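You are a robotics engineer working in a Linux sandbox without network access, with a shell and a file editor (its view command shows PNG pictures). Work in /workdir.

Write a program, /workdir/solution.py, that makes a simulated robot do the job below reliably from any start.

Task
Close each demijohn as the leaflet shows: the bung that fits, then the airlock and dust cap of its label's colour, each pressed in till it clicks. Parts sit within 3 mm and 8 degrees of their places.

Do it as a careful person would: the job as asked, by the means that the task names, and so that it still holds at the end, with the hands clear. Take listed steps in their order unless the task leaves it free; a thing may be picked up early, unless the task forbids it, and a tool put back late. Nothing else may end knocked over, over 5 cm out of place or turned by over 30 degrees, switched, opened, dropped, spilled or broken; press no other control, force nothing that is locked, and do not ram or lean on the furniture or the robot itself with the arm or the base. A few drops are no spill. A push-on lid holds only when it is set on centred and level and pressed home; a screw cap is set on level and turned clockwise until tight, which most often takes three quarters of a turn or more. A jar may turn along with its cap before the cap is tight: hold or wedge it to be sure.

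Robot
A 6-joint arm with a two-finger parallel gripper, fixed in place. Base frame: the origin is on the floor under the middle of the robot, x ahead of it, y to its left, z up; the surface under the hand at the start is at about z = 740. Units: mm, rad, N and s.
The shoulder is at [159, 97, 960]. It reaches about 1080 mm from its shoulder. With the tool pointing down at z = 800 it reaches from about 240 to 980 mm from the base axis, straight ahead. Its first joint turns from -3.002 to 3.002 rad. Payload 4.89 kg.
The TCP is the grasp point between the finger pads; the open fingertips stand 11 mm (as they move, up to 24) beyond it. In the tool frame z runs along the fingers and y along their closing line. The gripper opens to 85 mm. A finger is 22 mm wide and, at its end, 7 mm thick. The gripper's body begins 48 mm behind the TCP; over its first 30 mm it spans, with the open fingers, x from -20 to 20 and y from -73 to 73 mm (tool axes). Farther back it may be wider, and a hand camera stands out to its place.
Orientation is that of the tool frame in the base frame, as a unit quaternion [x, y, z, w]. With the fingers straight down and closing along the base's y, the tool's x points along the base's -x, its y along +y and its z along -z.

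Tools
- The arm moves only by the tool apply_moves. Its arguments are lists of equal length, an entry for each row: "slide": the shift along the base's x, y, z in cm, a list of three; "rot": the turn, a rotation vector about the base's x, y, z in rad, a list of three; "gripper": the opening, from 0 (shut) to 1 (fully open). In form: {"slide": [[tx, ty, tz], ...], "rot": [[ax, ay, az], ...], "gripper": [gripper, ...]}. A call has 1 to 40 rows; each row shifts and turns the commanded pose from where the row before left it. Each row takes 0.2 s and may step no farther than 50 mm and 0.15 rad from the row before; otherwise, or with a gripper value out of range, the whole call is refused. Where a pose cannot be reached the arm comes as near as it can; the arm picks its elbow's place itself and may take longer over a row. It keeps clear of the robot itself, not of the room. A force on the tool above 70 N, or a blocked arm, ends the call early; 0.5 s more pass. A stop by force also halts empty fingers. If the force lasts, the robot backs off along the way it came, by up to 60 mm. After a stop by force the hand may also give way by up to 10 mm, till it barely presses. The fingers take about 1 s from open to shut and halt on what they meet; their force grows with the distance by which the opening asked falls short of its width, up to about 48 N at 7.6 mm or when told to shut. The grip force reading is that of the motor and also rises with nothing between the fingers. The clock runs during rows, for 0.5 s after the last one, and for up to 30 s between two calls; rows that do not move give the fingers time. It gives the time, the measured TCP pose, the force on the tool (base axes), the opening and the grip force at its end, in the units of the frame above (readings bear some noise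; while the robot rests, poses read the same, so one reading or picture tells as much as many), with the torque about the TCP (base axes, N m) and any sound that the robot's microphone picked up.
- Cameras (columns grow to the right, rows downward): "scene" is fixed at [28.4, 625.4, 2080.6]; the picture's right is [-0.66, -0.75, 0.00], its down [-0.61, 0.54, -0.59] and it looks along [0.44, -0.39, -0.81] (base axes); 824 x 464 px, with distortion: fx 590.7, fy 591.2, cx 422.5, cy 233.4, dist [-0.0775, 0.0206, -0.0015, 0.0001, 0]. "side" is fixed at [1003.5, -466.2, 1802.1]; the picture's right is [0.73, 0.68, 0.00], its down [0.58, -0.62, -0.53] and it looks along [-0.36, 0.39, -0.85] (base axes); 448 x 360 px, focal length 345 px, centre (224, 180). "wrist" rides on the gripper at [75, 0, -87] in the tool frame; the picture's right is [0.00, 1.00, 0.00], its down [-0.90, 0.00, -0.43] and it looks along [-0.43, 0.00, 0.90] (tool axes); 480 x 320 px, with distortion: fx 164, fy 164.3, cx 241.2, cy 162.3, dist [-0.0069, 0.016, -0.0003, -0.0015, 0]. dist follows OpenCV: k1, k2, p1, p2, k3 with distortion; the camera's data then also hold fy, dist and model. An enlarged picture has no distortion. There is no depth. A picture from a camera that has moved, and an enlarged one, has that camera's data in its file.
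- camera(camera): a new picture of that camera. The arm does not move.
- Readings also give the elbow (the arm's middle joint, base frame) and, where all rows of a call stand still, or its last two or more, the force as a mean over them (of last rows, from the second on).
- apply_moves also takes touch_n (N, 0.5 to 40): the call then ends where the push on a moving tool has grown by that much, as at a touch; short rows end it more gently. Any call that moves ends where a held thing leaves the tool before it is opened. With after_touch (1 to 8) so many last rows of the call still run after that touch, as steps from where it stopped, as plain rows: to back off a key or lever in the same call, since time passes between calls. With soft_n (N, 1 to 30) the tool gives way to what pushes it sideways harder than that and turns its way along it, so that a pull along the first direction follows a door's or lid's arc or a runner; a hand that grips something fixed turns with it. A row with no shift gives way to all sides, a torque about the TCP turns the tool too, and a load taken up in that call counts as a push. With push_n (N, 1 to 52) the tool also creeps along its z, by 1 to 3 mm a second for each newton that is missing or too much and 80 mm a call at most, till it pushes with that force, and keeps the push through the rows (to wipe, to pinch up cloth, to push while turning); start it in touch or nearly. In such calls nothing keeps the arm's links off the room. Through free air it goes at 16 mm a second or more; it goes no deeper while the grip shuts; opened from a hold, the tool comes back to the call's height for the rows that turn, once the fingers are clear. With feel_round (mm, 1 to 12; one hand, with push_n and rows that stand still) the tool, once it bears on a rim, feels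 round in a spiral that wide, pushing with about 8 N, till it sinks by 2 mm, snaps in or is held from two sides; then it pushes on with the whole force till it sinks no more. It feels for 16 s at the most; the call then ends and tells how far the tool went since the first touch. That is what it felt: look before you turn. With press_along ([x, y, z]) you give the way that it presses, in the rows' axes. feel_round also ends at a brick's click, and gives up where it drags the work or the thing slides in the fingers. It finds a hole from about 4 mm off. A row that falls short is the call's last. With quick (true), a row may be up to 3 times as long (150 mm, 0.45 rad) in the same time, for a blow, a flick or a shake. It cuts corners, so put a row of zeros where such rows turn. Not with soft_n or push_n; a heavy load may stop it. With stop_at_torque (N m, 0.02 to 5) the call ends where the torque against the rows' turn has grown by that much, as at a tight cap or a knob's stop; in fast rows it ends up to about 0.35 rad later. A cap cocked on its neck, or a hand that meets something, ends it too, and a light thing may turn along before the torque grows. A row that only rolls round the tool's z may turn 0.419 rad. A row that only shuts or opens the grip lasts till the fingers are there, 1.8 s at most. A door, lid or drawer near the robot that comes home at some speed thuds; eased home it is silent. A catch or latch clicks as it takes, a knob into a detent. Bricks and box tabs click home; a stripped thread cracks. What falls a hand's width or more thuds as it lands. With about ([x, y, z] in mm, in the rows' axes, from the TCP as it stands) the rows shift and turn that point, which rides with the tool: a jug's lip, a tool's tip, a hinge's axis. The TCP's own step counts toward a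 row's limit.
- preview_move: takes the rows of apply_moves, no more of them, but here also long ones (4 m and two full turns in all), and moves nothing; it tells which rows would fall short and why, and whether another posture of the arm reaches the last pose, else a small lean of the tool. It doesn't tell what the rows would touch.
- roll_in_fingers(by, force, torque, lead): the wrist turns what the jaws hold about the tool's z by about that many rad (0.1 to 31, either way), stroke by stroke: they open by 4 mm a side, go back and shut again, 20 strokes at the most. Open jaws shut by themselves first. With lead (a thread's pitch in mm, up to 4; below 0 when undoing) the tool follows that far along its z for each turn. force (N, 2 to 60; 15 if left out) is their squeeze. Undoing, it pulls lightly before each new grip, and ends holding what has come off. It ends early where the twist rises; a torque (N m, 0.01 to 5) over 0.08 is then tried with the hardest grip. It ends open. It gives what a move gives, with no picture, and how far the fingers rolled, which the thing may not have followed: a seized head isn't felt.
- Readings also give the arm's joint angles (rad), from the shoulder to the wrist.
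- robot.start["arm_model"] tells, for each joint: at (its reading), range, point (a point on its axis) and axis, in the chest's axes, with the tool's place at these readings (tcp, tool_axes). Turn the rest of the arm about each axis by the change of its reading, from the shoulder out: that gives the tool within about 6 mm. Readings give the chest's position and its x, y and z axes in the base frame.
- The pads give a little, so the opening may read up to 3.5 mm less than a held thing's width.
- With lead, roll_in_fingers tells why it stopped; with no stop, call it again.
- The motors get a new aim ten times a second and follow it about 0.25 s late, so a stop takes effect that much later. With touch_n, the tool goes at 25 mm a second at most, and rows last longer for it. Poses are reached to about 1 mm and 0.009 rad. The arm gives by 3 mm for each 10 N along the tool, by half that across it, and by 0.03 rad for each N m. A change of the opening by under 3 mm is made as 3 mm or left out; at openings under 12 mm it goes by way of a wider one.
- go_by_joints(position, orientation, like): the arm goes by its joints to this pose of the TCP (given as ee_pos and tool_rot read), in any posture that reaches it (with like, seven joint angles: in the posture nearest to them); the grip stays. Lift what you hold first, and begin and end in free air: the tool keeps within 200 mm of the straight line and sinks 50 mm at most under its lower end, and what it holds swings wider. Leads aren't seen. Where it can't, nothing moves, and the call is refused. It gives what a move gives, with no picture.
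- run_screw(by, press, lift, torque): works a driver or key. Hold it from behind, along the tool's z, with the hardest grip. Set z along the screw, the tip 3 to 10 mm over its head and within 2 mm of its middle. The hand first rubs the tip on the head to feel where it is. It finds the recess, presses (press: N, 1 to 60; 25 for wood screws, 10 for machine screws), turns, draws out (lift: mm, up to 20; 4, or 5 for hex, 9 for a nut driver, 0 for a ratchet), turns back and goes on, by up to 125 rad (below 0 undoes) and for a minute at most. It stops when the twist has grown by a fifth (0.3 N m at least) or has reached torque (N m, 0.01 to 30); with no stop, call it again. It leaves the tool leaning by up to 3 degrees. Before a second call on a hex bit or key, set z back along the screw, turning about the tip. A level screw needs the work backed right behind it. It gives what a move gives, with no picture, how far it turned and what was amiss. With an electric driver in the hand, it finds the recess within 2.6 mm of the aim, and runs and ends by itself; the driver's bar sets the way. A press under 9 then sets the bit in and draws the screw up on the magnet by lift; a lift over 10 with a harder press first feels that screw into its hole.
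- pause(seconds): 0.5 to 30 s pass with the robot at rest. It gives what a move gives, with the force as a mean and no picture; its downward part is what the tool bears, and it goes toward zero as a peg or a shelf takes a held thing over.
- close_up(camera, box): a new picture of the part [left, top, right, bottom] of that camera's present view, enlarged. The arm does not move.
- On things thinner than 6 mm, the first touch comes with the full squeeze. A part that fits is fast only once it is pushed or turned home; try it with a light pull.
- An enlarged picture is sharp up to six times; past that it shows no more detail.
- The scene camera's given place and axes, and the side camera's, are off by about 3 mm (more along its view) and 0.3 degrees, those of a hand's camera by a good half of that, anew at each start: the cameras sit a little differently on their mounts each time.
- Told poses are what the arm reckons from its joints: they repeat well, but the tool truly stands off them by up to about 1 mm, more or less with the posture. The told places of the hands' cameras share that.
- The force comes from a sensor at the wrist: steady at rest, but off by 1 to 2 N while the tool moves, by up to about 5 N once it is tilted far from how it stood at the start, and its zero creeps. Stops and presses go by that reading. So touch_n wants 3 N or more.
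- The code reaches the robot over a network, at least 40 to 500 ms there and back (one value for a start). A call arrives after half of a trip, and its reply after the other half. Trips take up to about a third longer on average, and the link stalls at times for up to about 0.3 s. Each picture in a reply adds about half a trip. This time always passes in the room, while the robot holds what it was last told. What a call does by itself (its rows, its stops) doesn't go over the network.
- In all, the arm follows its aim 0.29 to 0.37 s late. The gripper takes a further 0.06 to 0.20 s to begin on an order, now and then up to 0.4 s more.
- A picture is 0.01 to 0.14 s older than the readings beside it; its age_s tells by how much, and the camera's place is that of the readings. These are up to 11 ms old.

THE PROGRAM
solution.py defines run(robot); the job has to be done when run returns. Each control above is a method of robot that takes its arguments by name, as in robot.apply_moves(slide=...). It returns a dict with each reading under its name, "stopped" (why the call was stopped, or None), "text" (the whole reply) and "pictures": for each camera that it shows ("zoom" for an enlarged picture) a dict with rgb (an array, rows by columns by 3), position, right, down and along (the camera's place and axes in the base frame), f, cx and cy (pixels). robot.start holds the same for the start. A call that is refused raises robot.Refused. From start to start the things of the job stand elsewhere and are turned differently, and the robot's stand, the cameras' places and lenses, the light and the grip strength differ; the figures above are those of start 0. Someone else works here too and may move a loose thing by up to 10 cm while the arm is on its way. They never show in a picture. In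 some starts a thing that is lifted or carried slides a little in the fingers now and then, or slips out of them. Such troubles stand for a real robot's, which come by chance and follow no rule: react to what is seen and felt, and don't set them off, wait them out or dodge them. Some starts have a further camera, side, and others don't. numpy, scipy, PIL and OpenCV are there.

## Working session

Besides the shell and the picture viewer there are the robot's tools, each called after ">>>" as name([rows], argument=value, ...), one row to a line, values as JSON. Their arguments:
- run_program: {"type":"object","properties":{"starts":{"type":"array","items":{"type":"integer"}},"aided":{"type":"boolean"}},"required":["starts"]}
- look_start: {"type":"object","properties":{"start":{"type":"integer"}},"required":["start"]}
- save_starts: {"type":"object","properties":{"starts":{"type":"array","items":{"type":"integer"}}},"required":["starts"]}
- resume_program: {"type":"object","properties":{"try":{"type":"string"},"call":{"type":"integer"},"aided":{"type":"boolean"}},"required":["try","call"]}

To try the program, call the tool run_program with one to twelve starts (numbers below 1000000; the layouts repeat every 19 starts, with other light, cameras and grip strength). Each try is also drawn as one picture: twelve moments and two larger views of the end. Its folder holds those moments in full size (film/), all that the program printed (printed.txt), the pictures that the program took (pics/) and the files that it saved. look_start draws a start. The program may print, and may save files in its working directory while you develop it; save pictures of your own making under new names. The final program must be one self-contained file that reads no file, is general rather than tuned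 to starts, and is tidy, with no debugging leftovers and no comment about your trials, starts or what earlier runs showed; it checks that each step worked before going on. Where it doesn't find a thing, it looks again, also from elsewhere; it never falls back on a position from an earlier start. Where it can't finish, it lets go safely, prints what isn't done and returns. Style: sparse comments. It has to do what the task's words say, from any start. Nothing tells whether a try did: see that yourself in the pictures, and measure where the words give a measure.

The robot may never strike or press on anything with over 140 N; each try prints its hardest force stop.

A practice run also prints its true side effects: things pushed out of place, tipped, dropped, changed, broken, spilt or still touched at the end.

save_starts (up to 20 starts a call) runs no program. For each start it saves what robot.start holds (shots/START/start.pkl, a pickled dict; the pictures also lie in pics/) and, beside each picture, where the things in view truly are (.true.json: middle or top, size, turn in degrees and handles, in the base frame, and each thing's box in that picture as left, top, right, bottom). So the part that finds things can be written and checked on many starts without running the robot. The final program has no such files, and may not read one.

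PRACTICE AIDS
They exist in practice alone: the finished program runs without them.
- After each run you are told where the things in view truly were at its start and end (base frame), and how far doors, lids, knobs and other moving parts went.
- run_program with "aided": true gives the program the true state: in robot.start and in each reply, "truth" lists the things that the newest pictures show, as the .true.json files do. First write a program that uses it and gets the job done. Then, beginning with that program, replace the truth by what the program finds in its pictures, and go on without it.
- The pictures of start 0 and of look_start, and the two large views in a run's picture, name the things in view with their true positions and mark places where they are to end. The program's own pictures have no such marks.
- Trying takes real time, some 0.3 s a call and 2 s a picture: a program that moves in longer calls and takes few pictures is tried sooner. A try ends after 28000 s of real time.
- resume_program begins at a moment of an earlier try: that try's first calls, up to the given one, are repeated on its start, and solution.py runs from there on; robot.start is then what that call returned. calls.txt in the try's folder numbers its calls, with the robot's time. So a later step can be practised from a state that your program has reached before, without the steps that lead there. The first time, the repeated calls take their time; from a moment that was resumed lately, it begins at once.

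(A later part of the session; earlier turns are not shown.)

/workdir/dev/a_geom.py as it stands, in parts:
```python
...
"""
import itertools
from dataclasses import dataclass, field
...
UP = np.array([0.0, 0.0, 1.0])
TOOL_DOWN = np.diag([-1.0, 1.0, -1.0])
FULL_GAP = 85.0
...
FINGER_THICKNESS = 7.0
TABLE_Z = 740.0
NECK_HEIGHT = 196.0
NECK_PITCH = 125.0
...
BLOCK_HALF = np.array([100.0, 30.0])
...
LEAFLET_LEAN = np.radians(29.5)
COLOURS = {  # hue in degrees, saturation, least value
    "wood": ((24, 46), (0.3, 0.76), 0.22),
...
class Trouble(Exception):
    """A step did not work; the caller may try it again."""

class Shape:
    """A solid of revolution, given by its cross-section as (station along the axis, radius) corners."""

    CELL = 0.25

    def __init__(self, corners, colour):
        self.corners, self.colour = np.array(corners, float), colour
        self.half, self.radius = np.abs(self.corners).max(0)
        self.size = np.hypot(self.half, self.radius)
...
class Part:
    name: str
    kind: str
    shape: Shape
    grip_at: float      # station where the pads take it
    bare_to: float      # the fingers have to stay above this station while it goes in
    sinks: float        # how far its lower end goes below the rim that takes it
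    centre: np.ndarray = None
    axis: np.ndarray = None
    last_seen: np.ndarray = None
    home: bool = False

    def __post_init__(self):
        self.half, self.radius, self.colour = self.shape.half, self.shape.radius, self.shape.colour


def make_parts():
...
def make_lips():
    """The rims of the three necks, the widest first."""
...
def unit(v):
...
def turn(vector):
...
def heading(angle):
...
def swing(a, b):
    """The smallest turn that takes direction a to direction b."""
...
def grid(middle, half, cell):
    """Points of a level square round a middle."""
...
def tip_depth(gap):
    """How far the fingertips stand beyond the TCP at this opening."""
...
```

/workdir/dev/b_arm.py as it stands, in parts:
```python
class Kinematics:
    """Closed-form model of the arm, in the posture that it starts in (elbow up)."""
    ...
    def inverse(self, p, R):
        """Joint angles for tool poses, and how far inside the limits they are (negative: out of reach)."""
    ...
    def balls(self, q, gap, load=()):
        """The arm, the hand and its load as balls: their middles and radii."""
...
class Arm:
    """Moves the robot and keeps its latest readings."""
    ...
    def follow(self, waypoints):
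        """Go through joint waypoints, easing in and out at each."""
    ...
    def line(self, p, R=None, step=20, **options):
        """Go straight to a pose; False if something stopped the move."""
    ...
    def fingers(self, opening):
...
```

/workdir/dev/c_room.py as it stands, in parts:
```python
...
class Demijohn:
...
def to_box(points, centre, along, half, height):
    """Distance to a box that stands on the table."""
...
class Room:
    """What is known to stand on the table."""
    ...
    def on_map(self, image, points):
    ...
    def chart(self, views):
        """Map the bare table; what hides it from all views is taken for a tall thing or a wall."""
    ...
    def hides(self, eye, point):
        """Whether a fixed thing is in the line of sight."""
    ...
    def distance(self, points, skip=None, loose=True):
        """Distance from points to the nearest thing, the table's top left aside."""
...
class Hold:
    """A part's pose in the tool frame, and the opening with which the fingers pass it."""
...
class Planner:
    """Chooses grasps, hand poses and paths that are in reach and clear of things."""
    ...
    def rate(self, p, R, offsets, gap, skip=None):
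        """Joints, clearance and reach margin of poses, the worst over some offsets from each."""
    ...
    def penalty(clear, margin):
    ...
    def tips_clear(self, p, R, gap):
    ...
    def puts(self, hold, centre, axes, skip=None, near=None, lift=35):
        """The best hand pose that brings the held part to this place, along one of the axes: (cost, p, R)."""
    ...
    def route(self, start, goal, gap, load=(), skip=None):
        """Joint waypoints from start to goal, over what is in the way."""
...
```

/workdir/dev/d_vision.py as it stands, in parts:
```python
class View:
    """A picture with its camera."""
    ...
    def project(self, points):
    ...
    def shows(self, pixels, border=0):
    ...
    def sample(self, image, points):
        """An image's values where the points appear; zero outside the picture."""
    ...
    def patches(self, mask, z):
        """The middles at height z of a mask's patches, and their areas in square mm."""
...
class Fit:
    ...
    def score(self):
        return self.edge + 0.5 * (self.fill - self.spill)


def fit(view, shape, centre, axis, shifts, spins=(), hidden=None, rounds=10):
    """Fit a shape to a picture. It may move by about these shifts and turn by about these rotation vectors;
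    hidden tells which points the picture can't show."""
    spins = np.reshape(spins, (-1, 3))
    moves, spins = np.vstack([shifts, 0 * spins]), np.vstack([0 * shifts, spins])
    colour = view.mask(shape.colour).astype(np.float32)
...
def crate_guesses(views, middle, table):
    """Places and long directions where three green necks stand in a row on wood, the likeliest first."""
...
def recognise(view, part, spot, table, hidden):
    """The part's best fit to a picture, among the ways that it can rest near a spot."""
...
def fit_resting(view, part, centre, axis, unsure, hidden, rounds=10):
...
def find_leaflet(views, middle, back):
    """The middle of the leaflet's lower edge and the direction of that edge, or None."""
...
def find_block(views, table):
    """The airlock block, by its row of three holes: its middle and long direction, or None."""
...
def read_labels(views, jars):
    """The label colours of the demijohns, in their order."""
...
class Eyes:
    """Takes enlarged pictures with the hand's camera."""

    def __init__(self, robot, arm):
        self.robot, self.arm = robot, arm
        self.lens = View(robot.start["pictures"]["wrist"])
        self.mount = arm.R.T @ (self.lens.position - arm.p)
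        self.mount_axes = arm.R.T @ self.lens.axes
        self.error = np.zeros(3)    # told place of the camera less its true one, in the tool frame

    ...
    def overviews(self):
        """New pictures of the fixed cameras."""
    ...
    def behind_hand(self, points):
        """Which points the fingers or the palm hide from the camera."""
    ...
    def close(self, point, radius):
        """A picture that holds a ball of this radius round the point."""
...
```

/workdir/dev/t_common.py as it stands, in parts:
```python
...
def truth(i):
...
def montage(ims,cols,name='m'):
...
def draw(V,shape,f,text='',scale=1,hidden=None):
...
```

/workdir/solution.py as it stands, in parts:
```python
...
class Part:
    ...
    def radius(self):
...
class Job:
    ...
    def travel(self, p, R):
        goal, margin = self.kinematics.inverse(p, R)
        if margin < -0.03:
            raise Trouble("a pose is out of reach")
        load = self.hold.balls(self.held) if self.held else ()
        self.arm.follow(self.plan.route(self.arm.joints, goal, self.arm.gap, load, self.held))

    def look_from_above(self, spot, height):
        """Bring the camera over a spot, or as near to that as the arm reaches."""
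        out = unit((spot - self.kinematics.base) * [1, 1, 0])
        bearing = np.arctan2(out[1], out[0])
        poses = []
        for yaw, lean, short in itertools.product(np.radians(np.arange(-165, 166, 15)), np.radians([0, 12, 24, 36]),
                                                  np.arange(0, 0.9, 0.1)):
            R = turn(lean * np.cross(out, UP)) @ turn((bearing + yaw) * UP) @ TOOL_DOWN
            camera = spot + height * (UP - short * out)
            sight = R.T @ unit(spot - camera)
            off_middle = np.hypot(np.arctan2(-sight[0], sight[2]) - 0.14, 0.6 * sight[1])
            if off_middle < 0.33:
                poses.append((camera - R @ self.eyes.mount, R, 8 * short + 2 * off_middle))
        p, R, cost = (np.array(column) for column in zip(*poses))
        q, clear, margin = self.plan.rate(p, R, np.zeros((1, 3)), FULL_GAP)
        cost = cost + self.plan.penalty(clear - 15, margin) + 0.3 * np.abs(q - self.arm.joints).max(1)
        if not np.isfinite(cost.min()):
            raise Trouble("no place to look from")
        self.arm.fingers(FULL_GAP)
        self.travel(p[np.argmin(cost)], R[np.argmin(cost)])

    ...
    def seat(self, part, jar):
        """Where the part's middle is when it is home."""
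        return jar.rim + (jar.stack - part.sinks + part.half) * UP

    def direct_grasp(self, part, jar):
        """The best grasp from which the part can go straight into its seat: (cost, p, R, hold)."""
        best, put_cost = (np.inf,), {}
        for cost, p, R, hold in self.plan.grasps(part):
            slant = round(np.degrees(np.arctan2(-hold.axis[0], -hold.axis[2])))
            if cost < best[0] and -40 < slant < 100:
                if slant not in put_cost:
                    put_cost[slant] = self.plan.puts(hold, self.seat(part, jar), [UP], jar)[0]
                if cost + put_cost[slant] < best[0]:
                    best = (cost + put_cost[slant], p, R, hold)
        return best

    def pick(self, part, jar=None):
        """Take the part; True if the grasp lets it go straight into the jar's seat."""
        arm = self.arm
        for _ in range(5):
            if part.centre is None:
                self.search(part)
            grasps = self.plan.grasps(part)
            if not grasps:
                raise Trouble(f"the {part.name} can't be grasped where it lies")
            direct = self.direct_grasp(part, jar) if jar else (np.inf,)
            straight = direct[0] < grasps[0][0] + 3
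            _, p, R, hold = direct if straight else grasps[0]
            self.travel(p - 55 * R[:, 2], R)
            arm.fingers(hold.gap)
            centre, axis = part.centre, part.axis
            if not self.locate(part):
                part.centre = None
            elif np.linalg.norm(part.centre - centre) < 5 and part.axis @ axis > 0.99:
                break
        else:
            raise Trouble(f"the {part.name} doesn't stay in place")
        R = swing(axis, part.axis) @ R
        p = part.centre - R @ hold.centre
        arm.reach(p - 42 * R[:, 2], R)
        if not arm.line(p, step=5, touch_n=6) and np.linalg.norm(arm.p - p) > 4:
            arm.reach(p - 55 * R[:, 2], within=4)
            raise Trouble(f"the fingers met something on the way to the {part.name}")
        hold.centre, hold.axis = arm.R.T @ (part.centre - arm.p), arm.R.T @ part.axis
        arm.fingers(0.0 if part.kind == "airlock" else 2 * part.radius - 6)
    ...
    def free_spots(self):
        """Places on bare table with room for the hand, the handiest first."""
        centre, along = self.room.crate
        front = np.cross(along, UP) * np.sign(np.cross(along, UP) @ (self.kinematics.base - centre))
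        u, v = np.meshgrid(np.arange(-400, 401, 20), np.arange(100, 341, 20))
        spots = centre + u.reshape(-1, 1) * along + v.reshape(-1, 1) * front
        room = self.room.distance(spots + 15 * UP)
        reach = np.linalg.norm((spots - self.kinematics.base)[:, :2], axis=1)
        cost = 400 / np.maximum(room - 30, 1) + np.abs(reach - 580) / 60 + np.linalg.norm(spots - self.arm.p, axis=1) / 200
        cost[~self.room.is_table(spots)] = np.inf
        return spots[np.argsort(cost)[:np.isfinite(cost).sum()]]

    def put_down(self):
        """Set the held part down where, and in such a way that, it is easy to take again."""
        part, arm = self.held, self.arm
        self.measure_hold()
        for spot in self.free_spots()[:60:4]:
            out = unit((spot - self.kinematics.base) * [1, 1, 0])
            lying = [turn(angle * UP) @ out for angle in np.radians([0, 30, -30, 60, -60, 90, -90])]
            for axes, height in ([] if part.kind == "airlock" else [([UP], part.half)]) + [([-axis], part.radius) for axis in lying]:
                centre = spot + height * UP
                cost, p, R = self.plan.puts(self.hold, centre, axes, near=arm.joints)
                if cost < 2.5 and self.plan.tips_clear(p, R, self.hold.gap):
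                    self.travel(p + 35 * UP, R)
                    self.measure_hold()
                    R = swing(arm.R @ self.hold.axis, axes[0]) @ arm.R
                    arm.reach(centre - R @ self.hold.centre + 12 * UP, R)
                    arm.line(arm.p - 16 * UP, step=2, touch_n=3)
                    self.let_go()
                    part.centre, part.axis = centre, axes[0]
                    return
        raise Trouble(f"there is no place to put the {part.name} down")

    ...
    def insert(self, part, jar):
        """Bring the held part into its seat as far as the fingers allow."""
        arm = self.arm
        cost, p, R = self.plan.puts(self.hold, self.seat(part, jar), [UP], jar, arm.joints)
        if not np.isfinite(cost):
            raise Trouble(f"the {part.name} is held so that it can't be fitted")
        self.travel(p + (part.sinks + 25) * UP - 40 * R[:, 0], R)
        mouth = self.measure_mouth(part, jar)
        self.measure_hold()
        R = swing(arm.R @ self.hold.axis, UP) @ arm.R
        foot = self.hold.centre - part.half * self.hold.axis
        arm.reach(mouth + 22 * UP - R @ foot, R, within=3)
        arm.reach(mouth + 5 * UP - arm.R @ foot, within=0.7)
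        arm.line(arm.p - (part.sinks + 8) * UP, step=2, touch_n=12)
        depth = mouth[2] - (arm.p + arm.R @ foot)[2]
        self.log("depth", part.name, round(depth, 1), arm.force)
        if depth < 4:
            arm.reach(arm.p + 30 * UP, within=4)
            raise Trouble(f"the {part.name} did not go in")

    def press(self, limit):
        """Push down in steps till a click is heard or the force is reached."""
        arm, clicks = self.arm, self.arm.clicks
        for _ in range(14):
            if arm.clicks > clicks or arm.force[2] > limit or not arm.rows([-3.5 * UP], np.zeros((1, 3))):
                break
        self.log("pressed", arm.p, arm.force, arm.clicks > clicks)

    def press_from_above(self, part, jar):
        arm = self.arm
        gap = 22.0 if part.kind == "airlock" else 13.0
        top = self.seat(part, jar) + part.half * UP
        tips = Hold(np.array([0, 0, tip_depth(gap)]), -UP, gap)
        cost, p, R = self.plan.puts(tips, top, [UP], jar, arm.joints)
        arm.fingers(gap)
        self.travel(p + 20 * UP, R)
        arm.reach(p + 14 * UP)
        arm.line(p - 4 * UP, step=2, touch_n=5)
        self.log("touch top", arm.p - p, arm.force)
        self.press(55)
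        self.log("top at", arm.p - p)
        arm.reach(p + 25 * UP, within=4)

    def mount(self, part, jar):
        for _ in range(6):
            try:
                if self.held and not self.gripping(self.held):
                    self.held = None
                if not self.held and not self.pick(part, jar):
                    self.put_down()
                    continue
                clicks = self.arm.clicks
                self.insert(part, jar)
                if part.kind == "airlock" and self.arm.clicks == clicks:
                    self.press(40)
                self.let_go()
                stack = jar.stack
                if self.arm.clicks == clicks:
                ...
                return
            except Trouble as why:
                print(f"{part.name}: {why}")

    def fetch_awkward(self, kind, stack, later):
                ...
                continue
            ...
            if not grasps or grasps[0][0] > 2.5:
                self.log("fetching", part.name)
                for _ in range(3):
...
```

```bash
cd /workdir/dev; cat > e_job.py <<'E'
class Job:
    def __init__(self, robot):
        self.robot = robot
        self.parts = make_parts()
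        self.room = Room(self.parts)
        self.kinematics = Kinematics(robot.start)
        self.plan = Planner(self.kinematics, self.room)
        self.arm = Arm(robot, self.kinematics)
        self.eyes = Eyes(robot, self.arm)
        self.held, self.hold = None, None
        self.sightings = []     # of the necks: (which one, the tool's orientation, where it seemed to be)

    # Moving

    def travel(self, p, R):
        goal, margin = self.kinematics.inverse(p, R)
        if margin < -0.03:
            raise Trouble("a pose is out of reach")
        load = self.hold.balls(self.held) if self.held else ()
        self.arm.follow(self.plan.route(self.arm.joints, goal, self.arm.gap, load, self.held))

    def look_from_above(self, spot, height, facing=None):
        """Bring the camera over a spot, or as near to that as the arm reaches."""
        out = unit((spot - self.kinematics.base) * [1, 1, 0])
        bearing = np.arctan2(out[1], out[0])
        poses = []
        for yaw, lean, short in itertools.product(np.radians(np.arange(-165, 166, 15)), np.radians([0, 12, 24, 36]),
                                                  np.arange(0, 0.9, 0.1)):
            R = turn(lean * np.cross(out, UP)) @ turn((bearing + yaw) * UP) @ TOOL_DOWN
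            camera = spot + height * (UP - short * out)
            sight = R.T @ unit(spot - camera)
            off_middle = np.hypot(np.arctan2(-sight[0], sight[2]) - 0.14, 0.6 * sight[1])
            if off_middle < 0.33:
                cost = 8 * short + 2 * off_middle + (0 if facing is None else 2 * (lean - R[:, 0] @ facing))
                poses.append((camera - R @ self.eyes.mount, R, cost))
        p, R, cost = (np.array(column) for column in zip(*poses))
        q, clear, margin = self.plan.rate(p, R, np.zeros((1, 3)), FULL_GAP)
        cost = cost + self.plan.penalty(clear - 15, margin) + 0.3 * np.abs(q - self.arm.joints).max(1)
        if not np.isfinite(cost.min()):
            raise Trouble("there is no place to look from")
        self.arm.fingers(FULL_GAP)
        self.travel(p[np.argmin(cost)], R[np.argmin(cost)])

    def press_pose(self, point, gap, jar=None):
        """A pose with the fingertips straight down on a point."""
        tips = Hold(np.array([0, 0, tip_depth(gap)]), -UP, gap)
        cost, p, R = self.plan.puts(tips, point, [UP], jar, self.arm.joints)
        if not np.isfinite(cost):
            raise Trouble("there is no room for the hand")
        return p, R

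    # Looking round

    def find_demijohns(self):
        views = [View(picture) for picture in self.robot.start["pictures"].values()]
        base = self.kinematics.base * [1, 1, 0]
        for bearing in (0, 0.9, -0.9, None):
            for middle, along in crate_guesses(views, base, self.room.table):
                try:
                    self.measure_necks(middle, along)
                    return views
                except Trouble as why:
                    print(f"looking again: {why}")
            if bearing is not None:
                self.look_from_above(base + 520 * heading(bearing) + self.room.table * UP, 560)
                views = self.eyes.overviews() + views[-3:] + [self.eyes.wide()]
        raise Trouble("the demijohns were not found")

    def measure_necks(self, middle, along):
        """Look down each neck; the middle one also with the hand turned round, which shows the camera's error."""
        room, lips = self.room, make_lips()
        room.crate = (middle, along)
        room.jars = [Demijohn(middle + k * NECK_PITCH * along + NECK_HEIGHT * UP) for k in (-1, 0, 1)]
        self.sightings = []
        for i, side in ((0, 1), (1, 1), (1, -1), (2, -1)):
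            jar = room.jars[i]
            self.look_from_above(jar.rim, 190, side * along)
            view = self.eyes.close(jar.rim, 45)
            rings = ndimage.binary_fill_holes(ndimage.binary_closing(view.mask("lip"), iterations=2))
            spots = [spot for spot, area in view.patches(rings, jar.rim[2]) if 500 < area < 2500]
            fits = [(fit(view, lip, spot, UP, np.diag([4, 4, 3])), lip) for spot in spots[:2] + [jar.rim] for lip in lips]
            best, jar.lip = max(fits, key=lambda pair: pair[0].score)
            if best.edge < 0.3 or best.fill < 0.4:
                raise Trouble("no neck is there")
            jar.rim = best.centre
            self.sightings.append((i, self.arm.R, best.centre))
        if len({jar.lip for jar in room.jars}) < 3:
            raise Trouble("the necks' sizes aren't clear")
        self.calibrate()

    def calibrate(self, table=None):
        """Solve for the necks' places and the camera's error; its height needs the table's, as felt."""
        rows, values = [np.c_[np.zeros((3, 7)), 0.05 * np.eye(3)]], [np.zeros(3)]
        for i, R, seen in self.sightings:
            rows.append(np.c_[np.eye(3, 2) @ np.eye(6)[2 * i:2 * i + 2], UP, R])
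            values.append(seen)
        if table is not None:
            rows.append(100 * np.eye(10)[6:7])
            values.append([100 * (table + NECK_HEIGHT)])
        solution = np.linalg.lstsq(np.vstack(rows), np.concatenate(values), rcond=None)[0]
        room, rims = self.room, np.c_[solution[:6].reshape(3, 2), np.full(3, solution[6])]
        self.eyes.error = solution[7:]
        rise, room.table = solution[6] - NECK_HEIGHT - room.table, solution[6] - NECK_HEIGHT
        room.crate = (rims.mean(0) - NECK_HEIGHT * UP, unit(rims[2] - rims[0]))
        for jar, rim in zip(room.jars, rims):
            jar.rim = rim
        for point in [part.centre for part in self.parts] + [thing[0] for thing in (room.block, room.leaflet) if thing]:
            if point is not None:
                point[2] += rise

    def feel_table(self):
        arm = self.arm
        for spot in self.free_spots()[:40:10]:
            self.look_from_above(spot, 200)
            if self.is_bare(spot):
                p, R = self.press_pose(spot, 40)
                arm.fingers(40)
                self.travel(p + 30 * UP, R)
                arm.reach(p + 14 * UP)
                touched = not arm.line(p - 12 * UP, step=2, touch_n=4)
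                table = arm.p[2] - tip_depth(arm.gap) + arm.force[2] / STIFFNESS
                arm.reach(p + 30 * UP, within=4)
                if touched:
                    return self.calibrate(table)
        raise Trouble("the table's top was not felt")

    def is_bare(self, spot):
        view = self.eyes.close(spot, 70)
        patch = grid(spot, 45, 3).reshape(-1, 3)
        patch = patch[view.shows(view.project(patch), 2) & ~self.eyes.behind_hand(patch)]
        holes = [hole for hole in view.holes(spot[2] + 27) if np.linalg.norm(hole - spot) < 75]
        return len(patch) > 300 and view.sample(view.mask("tan"), patch).mean() > 0.93 and not holes

    def survey_spots(self):
        middle, along = self.room.crate
        along = along * np.sign(along @ (self.arm.p - middle))
        return [middle + a * along + b * self.room.back
                for a, b in ((310, -150), (310, 140), (0, 160), (0, -160), (-310, -150), (-310, 140))]

    def survey(self, views):
        """Look over the table: for what is in the way, the labels and the parts."""
        room = self.room
        room.leaflet = find_leaflet(views, room.crate[0], room.back)
        wides = []
        for spot in self.survey_spots():
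            self.look_from_above(spot, 470)
            wides.append(self.eyes.wide())
            room.block = room.block or find_block(wides[-1:], room.table)
            self.spot([part for part in self.parts if part.centre is None], wides[-1])
        views = views + wides + self.eyes.overviews()
        room.leaflet = find_leaflet(views, room.crate[0], room.back)
        room.chart(views)
        for jar, colour in zip(room.jars, read_labels(views, room.jars)):
            jar.colour = colour

    def candidates(self, view, part):
        """Places in a picture where the part might be."""
        room = self.room
        if part.colour == "tan":
            spots = [hole for hole in view.holes(room.table + 2 * part.half)
                     if room.block is None or to_box(hole, *room.block, BLOCK_HALF, 60) > 0]
        else:
            mask = ndimage.binary_opening(view.mask(part.colour))
            spots = [spot for spot, area in view.patches(mask, room.table + 15) if 200 < area < 3500]
        known = [other.centre for other in self.parts if other is not part and other.centre is not None]
        return [spot for spot in spots if not room.hides(view.position, spot)
                and (room.to_edge is None or room.on_map(room.to_edge, spot[None])[0] > 0)
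                and all(np.linalg.norm(spot - centre) > 15 for centre in known)]

    def spot(self, parts, wide):
        """Look closely at whatever might be one of these parts."""
        seen = []
        for part in parts:
            for spot in self.candidates(wide, part)[:5]:
                view = next((view for place, view in seen if np.linalg.norm(place - spot) < 10), None)
                if view is None:
                    view = self.eyes.close(spot, 55)
                    seen.append((spot, view))
                if self.accept(part, recognise(view, part, spot, self.room.table, self.eyes.behind_hand)):
                    break

    def accept(self, part, found):
        if not found.convincing(part.colour):
            return False
        part.centre, part.axis, part.last_seen = found.centre, found.axis, found.centre
        return True

    def search(self, part):
        """Find a part that isn't where it was: near there, where the fixed cameras hint at it, then everywhere."""
        def places():
            if part.last_seen is not None:
                yield part.last_seen, 400
            for view in self.eyes.overviews():
                yield from ((spot, 330) for spot in self.candidates(view, part)[:3])
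            yield from ((spot, 470) for spot in self.survey_spots())
            middle, along = self.room.crate
            for a, b in ((-550, -250), (-550, 150), (-150, 260), (150, 130), (550, -250), (150, -300), (-150, -300)):
                yield middle + a * along + b * self.room.back, 380

        for spot, height in places():
            try:
                self.look_from_above(np.r_[spot[:2], self.room.table], height)
            except Trouble:
                continue
            wide = self.eyes.wide()
            self.room.block = find_block([wide], self.room.table) or self.room.block
            self.spot([part], wide)
            if part.centre is not None:
                return
        raise Lost(f"the {part.name} was not found")

    def locate(self, part):
        """Look at the part from just before the grasp."""
        view = self.eyes.close(part.centre, part.shape.size + 20)
        hidden = self.eyes.behind_hand
        if self.accept(part, fit_resting(view, part, part.centre, part.axis, 3, hidden)):
            return True
        part.centre = None
        return any(self.accept(part, recognise(view, part, spot, self.room.table, hidden))
                   for spot in self.candidates(view, part)[:2])

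    def measure_hold(self):
        """See how the part sits in the fingers."""
        arm, hold, part = self.arm, self.hold, self.held
        if not self.gripping(part):
            raise Trouble(f"the {part.name} has left the fingers")
        centre, axis = arm.p + arm.R @ hold.centre, arm.R @ hold.axis
        view = self.eyes.close(centre, part.shape.size + 10)

        def refit(centre, axis, unsure, spins):
            shifts = np.diag([unsure, 0.7, unsure]) @ arm.R.T
            return fit(view, part.shape, centre, axis, shifts, np.outer(spins, arm.R[:, 1]), self.eyes.behind_hand)

        best = refit(centre, axis, 2, [])
        starts = [0] if best.edge > 0.45 else [0, -0.3, 0.3, -0.7, 0.7]
        turned = max((refit(centre, turn(angle * arm.R[:, 1]) @ axis, 4, [0.12]) for angle in starts), key=lambda f: f.score)
        if turned.score > best.score + 0.04:
            best = turned
        if not best.convincing(part.colour):
            raise Trouble(f"it isn't clear how the {part.name} sits in the fingers")
        hold.centre, hold.axis = arm.R.T @ (best.centre - arm.p), arm.R.T @ best.axis

    def measure_mouth(self, jar):
        """The middle of the opening that takes the next part."""
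        shape = jar.fitted[-1].shape if jar.fitted else jar.lip
        mouth, top = jar.rim + jar.stack * UP, shape.corners[:, 0].max()
        sunk = mouth[2] - top - shape.half + jar.fitted[-1].sinks if jar.fitted else 0
        view = self.eyes.close(mouth - 5 * UP, 34)
        found = fit(view, shape, mouth - top * UP, UP, np.diag([2, 2, 1.0]),
                    hidden=lambda points: (points[:, 2] < sunk) | self.eyes.behind_hand(points))
        if found.edge < 0.25 or np.linalg.norm(found.centre + top * UP - mouth) > 6:
            raise Trouble(f"the {jar.colour} demijohn's opening doesn't look as it should")
        return found.centre + top * UP

    # Taking and putting down

    def seat(self, part, jar):
        """Where the part's middle is when it is home."""
        return jar.rim + (jar.stack - part.sinks + part.half) * UP

    def direct_grasp(self, part, jar, grasps):
        """The best grasp from which the part can go straight into its seat: (cost, p, R, hold)."""
        best, put_cost = (np.inf,), {}
        for cost, p, R, hold in grasps:
            slant = round(np.degrees(np.arctan2(-hold.axis[0], -hold.axis[2])))
            if cost < best[0] and -40 < slant < 100:
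                if slant not in put_cost:
                    put_cost[slant] = self.plan.puts(hold, self.seat(part, jar), [UP], jar)[0] + 0.012 * max(slant - 60, 0)
                if cost + put_cost[slant] < best[0]:
                    best = (cost + put_cost[slant], p, R, hold)
        return best

    def pick(self, part, jar=None):
        """Take the part; True if the grasp lets it go straight into the jar's seat."""
        arm = self.arm
        for _ in range(5):
            if part.centre is None:
                self.search(part)
            grasps = self.plan.grasps(part, part.shunned)
            if not grasps:
                part.centre = None
                raise Trouble(f"the {part.name} can't be grasped where it lies")
            direct = self.direct_grasp(part, jar, grasps) if jar else (np.inf,)
            straight = direct[0] < grasps[0][0] + 3
            _, p, R, hold = direct if straight else grasps[0]
            self.travel(p - 55 * R[:, 2], R)
            arm.fingers(hold.gap)
            centre, axis = part.centre, part.axis
            if self.locate(part) and np.linalg.norm(part.centre - centre) < 5 and part.axis @ axis > 0.99:
                break
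        else:
            raise Trouble(f"the {part.name} doesn't stay in place")
        R = swing(axis, part.axis) @ R
        p = part.centre - R @ hold.centre
        arm.reach(p - 42 * R[:, 2], R)
        arrived = arm.line(p, step=5, touch_n=6) or np.linalg.norm(arm.p - p) < 3
        if arrived:
            hold.centre, hold.axis = arm.R.T @ (part.centre - arm.p) * [1, 0, 1], unit(arm.R.T @ part.axis * [1, 0, 1])
            arm.fingers(0.0 if part.kind == "airlock" else 2 * part.radius - 6)
        if not arrived or not self.gripping(part):
            arm.fingers(hold.gap)
            arm.reach(p - 55 * R[:, 2], within=4)
            part.shunned.append(R)
            raise Trouble(f"the fingers did not get hold of the {part.name}")
        self.held, self.hold = part, hold
        part.centre, part.shunned = None, []
        arm.reach(arm.p - 40 * R[:, 2], within=4)
        return straight

    def gripping(self, part):
        return 2 * part.radius - 5 < self.arm.gap < 2 * part.radius + 4 and self.arm.squeeze > 3

    def check_hand(self):
        """Notice that the held part is gone, and where it would have fallen."""
        if self.held:
            self.arm.rows(np.zeros((2, 3)), np.zeros((2, 3)))
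            if not self.gripping(self.held):
                self.held.last_seen, self.held = self.arm.p, None

    def let_go(self):
        self.held.last_seen, self.held = self.arm.p, None
        self.arm.fingers(self.hold.gap)
        self.arm.reach(self.arm.p - 45 * self.arm.R[:, 2], within=4)

    def free_spots(self):
        """Places on bare table with room for the hand, the handiest first."""
        room = self.room
        spots = grid(room.crate[0], 500, 20).reshape(-1, 3)
        spots = spots[(room.on_map(room.to_edge, spots) > 110) & ((spots - room.crate[0]) @ room.back < 0)]
        space = np.minimum(room.distance(spots + 15 * UP), room.distance(spots + 15 * UP, loose=False) - 40)
        reach = np.linalg.norm((spots - self.kinematics.base)[:, :2], axis=1)
        cost = 150 / np.maximum(space - 35, 1) + np.abs(reach - 540) / 60 + np.linalg.norm(spots - self.arm.p, axis=1) / 300
        return spots[np.argsort(cost)]

    def put_down(self):
        """Set the held part down where, and in such a way that, it is easy to take again."""
        part, arm = self.held, self.arm
        for spot in self.free_spots()[:80:5]:
            out = unit((spot - self.kinematics.base) * [1, 1, 0])
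            lying = [([-turn(angle * UP) @ out], part.radius) for angle in np.radians([0, 30, -30, 60, -60, 90, -90])]
            for axes, height in ([] if part.kind == "airlock" else [([UP], part.half)]) + lying:
                centre = spot + height * UP
                cost, p, R = self.plan.puts(self.hold, centre, axes, near=arm.joints)
                if cost < 2.5 and self.plan.tips_clear(p, R, self.hold.gap):
                    self.travel(p + 40 * UP, R)
                    with contextlib.suppress(Trouble):
                        self.measure_hold()
                    level = swing(arm.R @ self.hold.axis, axes[0]) @ arm.R
                    if self.plan.tips_clear(centre - level @ self.hold.centre, level, self.hold.gap):
                        R = level
                    p = centre - R @ self.hold.centre
                    arm.reach(p + 30 * UP, R, within=3)
                    arm.line(p - 4 * UP, step=3, touch_n=4)
                    self.let_go()
                    part.centre, part.axis = centre, axes[0]
                    return
        raise Trouble(f"there is no place to put the {part.name} down")

    # Fitting

    def insert(self, part, jar):
        """Bring the held part into its seat as far as the fingers allow."""
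        arm = self.arm
        for miss in ((0, 0), (0, 0), (1.3, 0), (-1.3, 0), (0, 1.3), (0, -1.3)):
            for _ in range(3):
                cost, p, R = self.plan.puts(self.hold, self.seat(part, jar), [UP], jar, arm.joints)
                if not np.isfinite(cost):
                    return False
                aside = unit(R[:, 2] - R[:, 0] - UP * (R[2, 2] - R[2, 0]))
                self.travel(p + (part.sinks + 26) * UP + self.look_offset(R), R)
                self.measure_hold()
                if (arm.R @ self.hold.axis)[2] > 0.9994:
                    break
            mouth = self.measure_mouth(jar) + (*miss, 0)
            foot = self.hold.centre - part.half * self.hold.axis
            arm.reach(mouth + 22 * UP - arm.R @ foot, within=3)
            arm.reach(mouth + 5 * UP - arm.R @ foot, within=0.7)
            arm.line(arm.p - (part.sinks + 8) * UP, step=2, touch_n=12)
            depth = mouth[2] - (arm.p + arm.R @ foot)[2]
            self.log("depth", part.name, round(depth, 1), arm.force)
            if depth > 4:
                return True
            arm.reach(arm.p + 28 * UP, within=4)
        return False

    @staticmethod
    def look_offset(R):
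        """A level step aside that shows the camera both the held part and what lies below it."""
        return -unit((R[:, 0] + R[:, 2]) * [1, 1, 0]) * (40 if R[2, 2] < -0.8 else 25)

    def press(self, limit):
        """Push down in steps till a click is heard or the force is reached."""
        arm, clicks = self.arm, self.arm.clicks
        for _ in range(14):
            if arm.clicks > clicks or arm.force[2] > limit or not arm.rows([-3.5 * UP], np.zeros((1, 3))):
                break
        self.log("pressed", arm.p, arm.force, arm.clicks > clicks)

    def press_from_above(self, part, jar):
        """Press the part home with the fingertips; tells how far it still stands proud."""
        arm = self.arm
        gap = 22.0 if part.kind == "airlock" else 13.0
        p, R = self.press_pose(self.seat(part, jar) + part.half * UP, gap, jar)
        arm.fingers(gap)
        self.travel(p + 24 * UP, R)
        arm.reach(p + 16 * UP)
        arm.line(p - 4 * UP, step=2, touch_n=5)
        self.log("touch top", arm.p - p, arm.force)
        self.press(55)
        proud = arm.p[2] - p[2]
        self.log("top at", arm.p - p)
        arm.reach(p + 25 * UP, within=4)
        return proud

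    def mount(self, part, jar):
        """One attempt to bring the part from wherever it is into its seat."""
        arm = self.arm
        if not part.inserted:
            if not (self.held or self.pick(part, jar)):
                return self.put_down()
            part.clicks_before = arm.clicks
            if not self.insert(part, jar):
                return self.put_down()
            if part.kind == "airlock" and arm.clicks == part.clicks_before:
                self.press(40)
            part.inserted = True
            self.let_go()
        if arm.clicks == part.clicks_before:
            self.press_from_above(part, jar)
        if arm.clicks == part.clicks_before:
            raise Trouble(f"the {part.name} did not click")
        jar.stack += 2 * part.half - part.sinks
        jar.fitted.append(part)
        part.home = True

    def persist(self, part, step, done, attempts=8):
        """Repeat a step till it is done, starting each time from what the hand really holds."""
        for _ in range(attempts):
            try:
                if done():
                    return
                self.check_hand()
                if self.held not in (None, part):
                    self.put_down()
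                step()
            except Trouble as why:
                print(f"{part.name}: {why}")
                if isinstance(why, Lost):
                    return

    def awkward(self, part):
        """Whether the demijohns will be in the way of taking the part, once its turn has come."""
        if part.centre is None or part.inserted:
            return False
        stacks = [jar.stack for jar in self.room.jars]
        for jar in self.room.jars:
            jar.stack = STACK_HEIGHTS[part.kind]
        grasps = self.plan.grasps(part)
        for jar, stack in zip(self.room.jars, stacks):
            jar.stack = stack
        return not grasps or (grasps[0][0] > 2.2 and grasps[0][0] > self.plan.grasps(part)[0][0] + 0.7)

    def fetch(self, part):
        if not self.held:
            self.pick(part)
        self.put_down()

    def work(self):
        self.survey(self.find_demijohns())
        self.feel_table()
        by_size = sorted(self.room.jars, key=lambda jar: -jar.lip.radius)
        jar_of = dict(zip([part for part in self.parts if part.kind == "bung"], by_size))
        jar_of.update({part: jar for part in self.parts for jar in by_size if part.colour == jar.colour})
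        for level, kind in enumerate(STACK_HEIGHTS):
            for part in self.parts:
                if part.centre is None and not part.inserted:
                    self.persist(part, lambda: self.search(part), lambda: part.centre is not None, 1)
                if self.awkward(part):
                    self.log("fetching", part.name)
                    self.persist(part, lambda: self.fetch(part), lambda: part.centre is not None and not self.awkward(part), 4)
            todo = [part for part in self.parts if part.kind == kind and len(jar_of[part].fitted) == level]
            for part in sorted(todo, key=lambda part: -np.linalg.norm(jar_of[part].rim - self.kinematics.base)):
                self.persist(part, lambda: self.mount(part, jar_of[part]), lambda: part.home)

    def finish(self):
        """Put down what is still held and take the hand clear."""
        if self.held:
            self.persist(self.held, lambda: self.held and self.put_down(), lambda: not self.held, 3)
        if self.room.crate is not None and not self.held:
            self.look_from_above(self.room.crate[0] - 200 * self.room.back, 480)


def run(robot):
    job = Job(robot)
    for step in (job.work, job.finish):
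        try:
            step()
        except (Trouble, robot.Refused) as why:
            print(f"stopped: {why}")
    left = [part.name for part in job.parts if not part.home]
    print("not done: " + ", ".join(left) if left else "all three demijohns are closed")
E
python3 - <<'E'
s=open('a_geom.py').read()
s=s.replace('import itertools','import contextlib\nimport itertools')
s=s.replace('TABLE_Z = 740.0\n','STIFFNESS = 2.5         # of the arm along the tool, in N/mm\nTABLE_Z = 740.0\n')
s=s.replace('COLOURS = {','STACK_HEIGHTS = {"bung": 14.0, "airlock": 64.0, "cap": 69.0}    # over the rim, in the order of fitting\nCOLOURS = {')
s=s.replace('''class Shape:''','''class Lost(Trouble):
    """A part is nowhere to be seen."""


class Shape:''')
s=s.replace('''    home: bool = False
''','''    shunned: list = field(default_factory=list)     # hand orientations with which a grasp failed
    clicks_before: int = 0
    inserted: bool = False
    home: bool = False
''')
open('a_geom.py','w').write(s)
s=open('d_vision.py').read()
s=s.replace('''        return self.edge + 0.5 * (self.fill - self.spill)
''','''        return self.edge + 0.5 * (self.fill - self.spill)

    def convincing(self, colour):
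        """Cork has the table's colour, so its edges alone must tell."""
        if colour == "tan":
            return self.edge > 0.3 and self.fill > 0.6
        return self.edge > 0.27 and self.fill > 0.55 and self.fill - self.spill > 0.45
''')
open('d_vision.py','w').write(s)
E
cat > z_spy.py <<'E'


import pickle, traceback, time as _time
np.set_printoptions(precision=1, suppress=True, linewidth=170)
_LOG=open('log.txt','w'); _print=print
def print(*a):
    _print(*a); _print('>>',*a,file=_LOG,flush=True)
class Spy:
    def __init__(s,robot):
        s.robot=robot; s.start=robot.start; s.Refused=robot.Refused; s.meta=[]; s.tag=None; s.now={}; s.truth={t['name']:t for t in s.start.get('truth',[])}; s.n=0; s.last=s.start; s.job=None
    def log(s,*a): _print('[%d p%d t%s]'%(s.n,len(s.meta)-1,s.last.get('time')),*a,file=_LOG,flush=True)
    def __getattr__(s,name):
        def f(**kw):
            r=getattr(s.robot,name)(**kw); s.n+=1
            if 'ee_pos' in r: s.last=r
            if r.get('pictures'):
                s.now={t['name']:t for t in r.get('truth',[])}
                for n,t in s.now.items():
                    old=s.truth.get(n)
                    if old and t['centre'][2]<775 and old['centre'][2]<775 and np.linalg.norm(np.subtract(t['centre'],old['centre']))>5: s.log('TRUE MOVE',n,old['centre'],t['centre'],t['tilt'])
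                s.truth.update(s.now)
                pic=list(r['pictures'].values())[0]
                s.meta.append(dict(call=s.n,tag=s.tag,truth=s.now,p=s.last['ee_pos'],quat=s.last['tool_rot'],gap=s.last['finger_gap'],err=s.job.eyes.error.copy(),table=s.job.room.table,pic={**pic,'rgb':cv2.imencode('.png',pic['rgb'])[1]}))
            if r.get('heard') or (r['stopped'] and 'as much as was asked' not in r['stopped']): s.log('HEARD',r.get('heard'),'STOP',r['stopped'],'gap',r.get('finger_gap'),'at',r.get('ee_pos'),'F',r.get('force'))
            return r
        return f
def truth_pose(t):
    y,k=np.radians(t['yaw']),np.radians(t['tilt'])
    return np.array(t['centre']),np.array([np.sin(y)*np.sin(k),-np.cos(y)*np.sin(k),np.cos(k)])
_fit=fit
def fit(*a,**k):
    f=_fit(*a,**k); FITS.append(f); return f
FITS=[]
def fs(f): return 'e%.2f f%.2f s%.2f'%(f.edge,f.fill,f.spill)
_Job=Job
class Job(_Job):
    def __init__(self,robot):
        spy=Spy(robot); spy.job=self; super().__init__(spy); self.log=spy.log; JOBS.append(self)
    def err(self,part,c,a):
        t=self.robot.now.get(part.name)
        if not t: return ''
        tc,ta=truth_pose(t); return 'ERR %s %.1fdeg'%(c-tc,np.degrees(np.arccos(np.clip(ta@a,-1,1))) if t['tilt']>60 or t['tilt']<1 else abs(np.degrees(np.arccos(min(a[2],1)))-t['tilt']))
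    def measure_necks(self,m,a):
        self.robot.tag=('neck',m,a); super().measure_necks(m,a); self.log('necks',[s[2] for s in self.sightings],[j.lip.radius.item() for j in self.room.jars])
    def calibrate(self,table=None):
        super().calibrate(table); self.log('calibrated',self.eyes.error,'table %.1f'%self.room.table,'crate',self.room.crate[0],'pitch',np.linalg.norm(np.diff([j.rim for j in self.room.jars],axis=0),axis=1))
    def survey(self,v):
        self.robot.tag=('wide',); super().survey(v); self.log('survey',[j.colour for j in self.room.jars],'block',self.room.block,'leaflet',self.room.leaflet,'missing',[p.name for p in self.parts if p.centre is None])
    def spot(self,parts,wide):
        self.robot.tag=('far',); super().spot(parts,wide); self.robot.tag=('wide',)
    def is_bare(self,spot):
        self.robot.tag=('bare',spot); r=super().is_bare(spot); self.log('bare',spot,r); return r
    def accept(self,part,f):
        r=super().accept(part,f); self.log('accept' if r else 'reject',part.name,fs(f),f.centre,f.axis,self.err(part,f.centre,f.axis)); return r
    def search(self,part):
        self.robot.tag=('wide',); self.log('SEARCH',part.name,part.last_seen); super().search(part)
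    def locate(self,part):
        self.robot.tag=('locate',part.name,part.centre,part.axis); return super().locate(part)
    def pick(self,part,jar=None):
        r=super().pick(part,jar); self.log('picked',part.name,'straight',r,'hold',self.hold.centre,self.hold.axis,'gap',self.arm.gap,self.arm.squeeze); return r
    def put_down(self):
        self.log('put down',self.held.name); super().put_down()
    def measure_hold(self):
        h,part,arm=self.hold,self.held,self.arm; c,a=h.centre,h.axis; self.robot.tag=('hold',part.name,c,a); n=len(FITS)
        try: super().measure_hold()
        finally: self.log('hold',part.name,[fs(f) for f in FITS[n:]],'moved',h.centre-c,'turned %.1f'%np.degrees(np.arccos(min(a@h.axis,1))),'gap',arm.gap,arm.squeeze,self.err(part,arm.p+arm.R@h.centre,arm.R@h.axis))
    def measure_mouth(self,jar):
        self.robot.tag=('mouth',jar.fitted[-1].name if jar.fitted else jar.lip.radius.item(),jar.rim+jar.stack*UP)
        try: m=super().measure_mouth(jar); self.log('mouth off',m-jar.rim-jar.stack*UP); return m
        finally: self.log('mouth',fs(FITS[-1]),self.err(jar.fitted[-1],FITS[-1].centre,UP) if jar.fitted else '')
JOBS=[]
_run=run
def run(robot):
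    try: _run(robot)
    except Exception: print(traceback.format_exc())
    finally:
        spy=JOBS[0].robot; pickle.dump(spy.meta,open('meta.pkl','wb')); print('calls',spy.n,'pics',len(spy.meta),'cpu %.0f'%_time.process_time())
E
cat > build.sh <<'E'
#!/bin/bash
cd /workdir/dev
if [ "$1" = final ]; then cat a_geom.py b_arm.py c_room.py d_vision.py e_job.py | grep -v 'self\.log(' > ../solution.py
else cat a_geom.py b_arm.py c_room.py d_vision.py e_job.py z_spy.py > ../solution.py; fi
python3 -c "import ast;ast.parse(open('/workdir/solution.py').read())"; wc -l ../solution.py
E
chmod +x build.sh; sed -i '/aside = unit(R/d' e_job.py; ./build.sh; python3 -m pyflakes ../solution.py 2>&1 | head
```

```text
1423 ../solution.py
python3.13: No module named pyflakes
```

>>> run_program(starts=[14,16], aided=true)

```text
start 14: the program ran to its end; ended at 134 s after 49 calls; force stops 0; side effects: none; picture: runs/008_start14/film.png
truly, at the start (base frame, mm): rubber bung middle [544.0, -672.0, 755.0], turned -20.0 degrees; cork bung middle [672.0, -353.0, 755.0], turned -142.0 degrees; silicone bung middle [596.0, -225.0, 755.0], turned 50.0 degrees; red airlock middle [469.0, -903.0, 756.0], turned 162.0 degrees; yellow airlock middle [275.0, -557.0, 756.0], turned -45.0 degrees; blue airlock middle [150.0, -849.0, 756.0], turned -134.0 degrees; red dust cap middle [646.0, -559.0, 747.0], turned -126.0 degrees; yellow dust cap middle [345.0, -485.0, 747.0], turned -47.0 degrees; blue dust cap middle [433.0, -422.0, 747.0], turned -3.0 degrees
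truly, at the end (base frame, mm): rubber bung middle [544.0, -672.0, 755.0], turned -20.0 degrees; cork bung middle [672.0, -353.0, 755.0], turned -142.0 degrees; silicone bung middle [596.0, -225.0, 755.0], turned 50.0 degrees; red airlock middle [469.0, -903.0, 756.0], turned 162.0 degrees; yellow airlock middle [275.0, -557.0, 756.0], turned -45.0 degrees; blue airlock middle [150.0, -849.0, 756.0], turned -134.0 degrees; red dust cap middle [646.0, -559.0, 747.0], turned -126.0 degrees; yellow dust cap middle [345.0, -485.0, 747.0], turned -47.0 degrees; blue dust cap middle [433.0, -422.0, 747.0], turned -3.0 degrees; airlock block middle [216.0, -795.0, 752.0], turned -135.0 degrees
looking again: the necks' sizes aren't clear
looking again: the necks' sizes aren't clear
looking again: the necks' sizes aren't clear
looking again: the necks' sizes aren't clear
looking again: no neck is there
stopped: the demijohns were not found
not done: rubber bung, cork bung, silicone bung, red airlock, red dust cap, yellow airlock, yellow dust cap, blue airlock, blue dust cap
calls 49 pics 26 cpu 30

start 16: the program ran to its end; ended at 171 s after 57 calls; force stops 0; side effects: none; picture: runs/008_start16/film.png
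truly, at the start (base frame, mm): rubber bung middle [646.0, 450.0, 755.0], turned -18.0 degrees; cork bung middle [827.0, -33.0, 755.0], turned 13.0 degrees; silicone bung middle [563.0, -1.0, 755.0], turned 138.0 degrees; red airlock middle [517.0, -167.0, 756.0], turned 19.0 degrees; yellow airlock middle [509.0, -271.0, 756.0], turned -115.0 degrees; blue airlock middle [629.0, -382.0, 756.0], turned 56.0 degrees; red dust cap middle [580.0, 124.0, 747.0], turned 145.0 degrees; yellow dust cap middle [863.0, 112.0, 747.0], turned 13.0 degrees; blue dust cap middle [485.0, 277.0, 747.0], turned -102.0 degrees; demijohn carrier middle [695.0, 0.0, 838.0], turned -90.0 degrees; airlock block middle [665.0, -310.0, 752.0], turned -90.0 degrees
truly, at the end (base frame, mm): rubber bung middle [646.0, 450.0, 755.0], turned -18.0 degrees; cork bung middle [827.0, -33.0, 755.0], turned 13.0 degrees; silicone bung middle [563.0, -1.0, 755.0], turned 138.0 degrees; red airlock middle [517.0, -167.0, 756.0], turned 19.0 degrees; yellow airlock middle [509.0, -271.0, 756.0], turned -115.0 degrees; blue airlock middle [629.0, -382.0, 756.0], turned 56.0 degrees; red dust cap middle [580.0, 124.0, 747.0], turned 145.0 degrees; yellow dust cap middle [863.0, 112.0, 747.0], turned 13.0 degrees; blue dust cap middle [485.0, 277.0, 747.0], turned -102.0 degrees; airlock block middle [665.0, -310.0, 752.0], turned -90.0 degrees; demijohn carrier middle [695.0, 0.0, 838.0], turned -90.0 degrees
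looking again: the necks' sizes aren't clear
looking again: no neck is there
looking again: the necks' sizes aren't clear
looking again: no neck is there
looking again: the necks' sizes aren't clear
looking again: no neck is there
looking again: no neck is there
looking again: the necks' sizes aren't clear
looking again: no neck is there
stopped: the demijohns were not found
not done: rubber bung, cork bung, silicone bung, red airlock, red dust cap, yellow airlock, yellow dust cap, blue airlock, blue dust cap
calls 57 pics 30 cpu 33
```

```bash
cd /workdir/dev; wc -l [a-e]_*.py z_spy.py; grep -n "^class \|^def " ../solution.py | awk '{print $2}' | sort | uniq -d; cat > t_n1.py <<'E'
from t_common import *
lips=make_lips(); ims=[]
for run in sys.argv[1:]:
  M=load(run)
  for i,m in enumerate(M[:4]):
    V=View(m['pic']); mid,al=m['tag'][1:]; g=mid+(-1,0,0,1)[i]*125*al+196*UP
    rings = ndimage.binary_fill_holes(ndimage.binary_closing(V.mask("lip"), iterations=2))
    sp=list(V.patches(rings,g[2])); spots=[s for s,a in sp if 500<a<2500]
    fs=[(fit(V,l,s,UP,np.diag([4,4,3.])),l) for s in spots[:2]+[g] for l in lips]
    print(run,i,[round(a) for s,a in sp if a>50],[(round(f.score,2),round(f.centre[2])) for f,l in fs])
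    f,l=max(fs,key=lambda p:p[0].score); ims.append(draw(V,l,f,f'{i} r{l.radius}',.85))
montage(ims,4)
E
python3 t_n1.py 008_start14 008_start16
```

```text
  182 a_geom.py
  152 b_arm.py
  227 c_room.py
  285 d_vision.py
  500 e_job.py
   77 z_spy.py
 1423 total
run(robot):
008_start14 0 [51, 1029] [(0.34, 924), (0.88, 916), (0.88, 940), (0.24, 925), (0.89, 916), (0.84, 940)]
008_start14 1 [1283] [(0.96, 915), (0.91, 938), (0.74, 953), (0.97, 915), (0.92, 938), (0.76, 953)]
008_start14 2 [1263] [(0.99, 916), (0.88, 937), (0.8, 950), (0.99, 915), (0.91, 937), (0.76, 950)]
008_start14 3 [1709] [(0.96, 936), (0.73, 949), (0.29, 942), (0.93, 936), (0.66, 949), (0.27, 940)]
008_start16 0 [1008] [(0.3, 926), (0.81, 920), (0.85, 936), (0.31, 926), (0.61, 930), (0.9, 943)]
008_start16 1 [1294] [(0.98, 917), (0.99, 941), (0.45, 944), (0.96, 917), (0.95, 941), (0.74, 956)]
008_start16 2 [1281] [(0.92, 918), (0.9, 939), (0.72, 953), (0.89, 916), (0.92, 939), (0.39, 940)]
008_start16 3 [1689] [(1.03, 938), (0.72, 952), (0.27, 935), (1.0, 938), (0.77, 952), (0.26, 933)]
```

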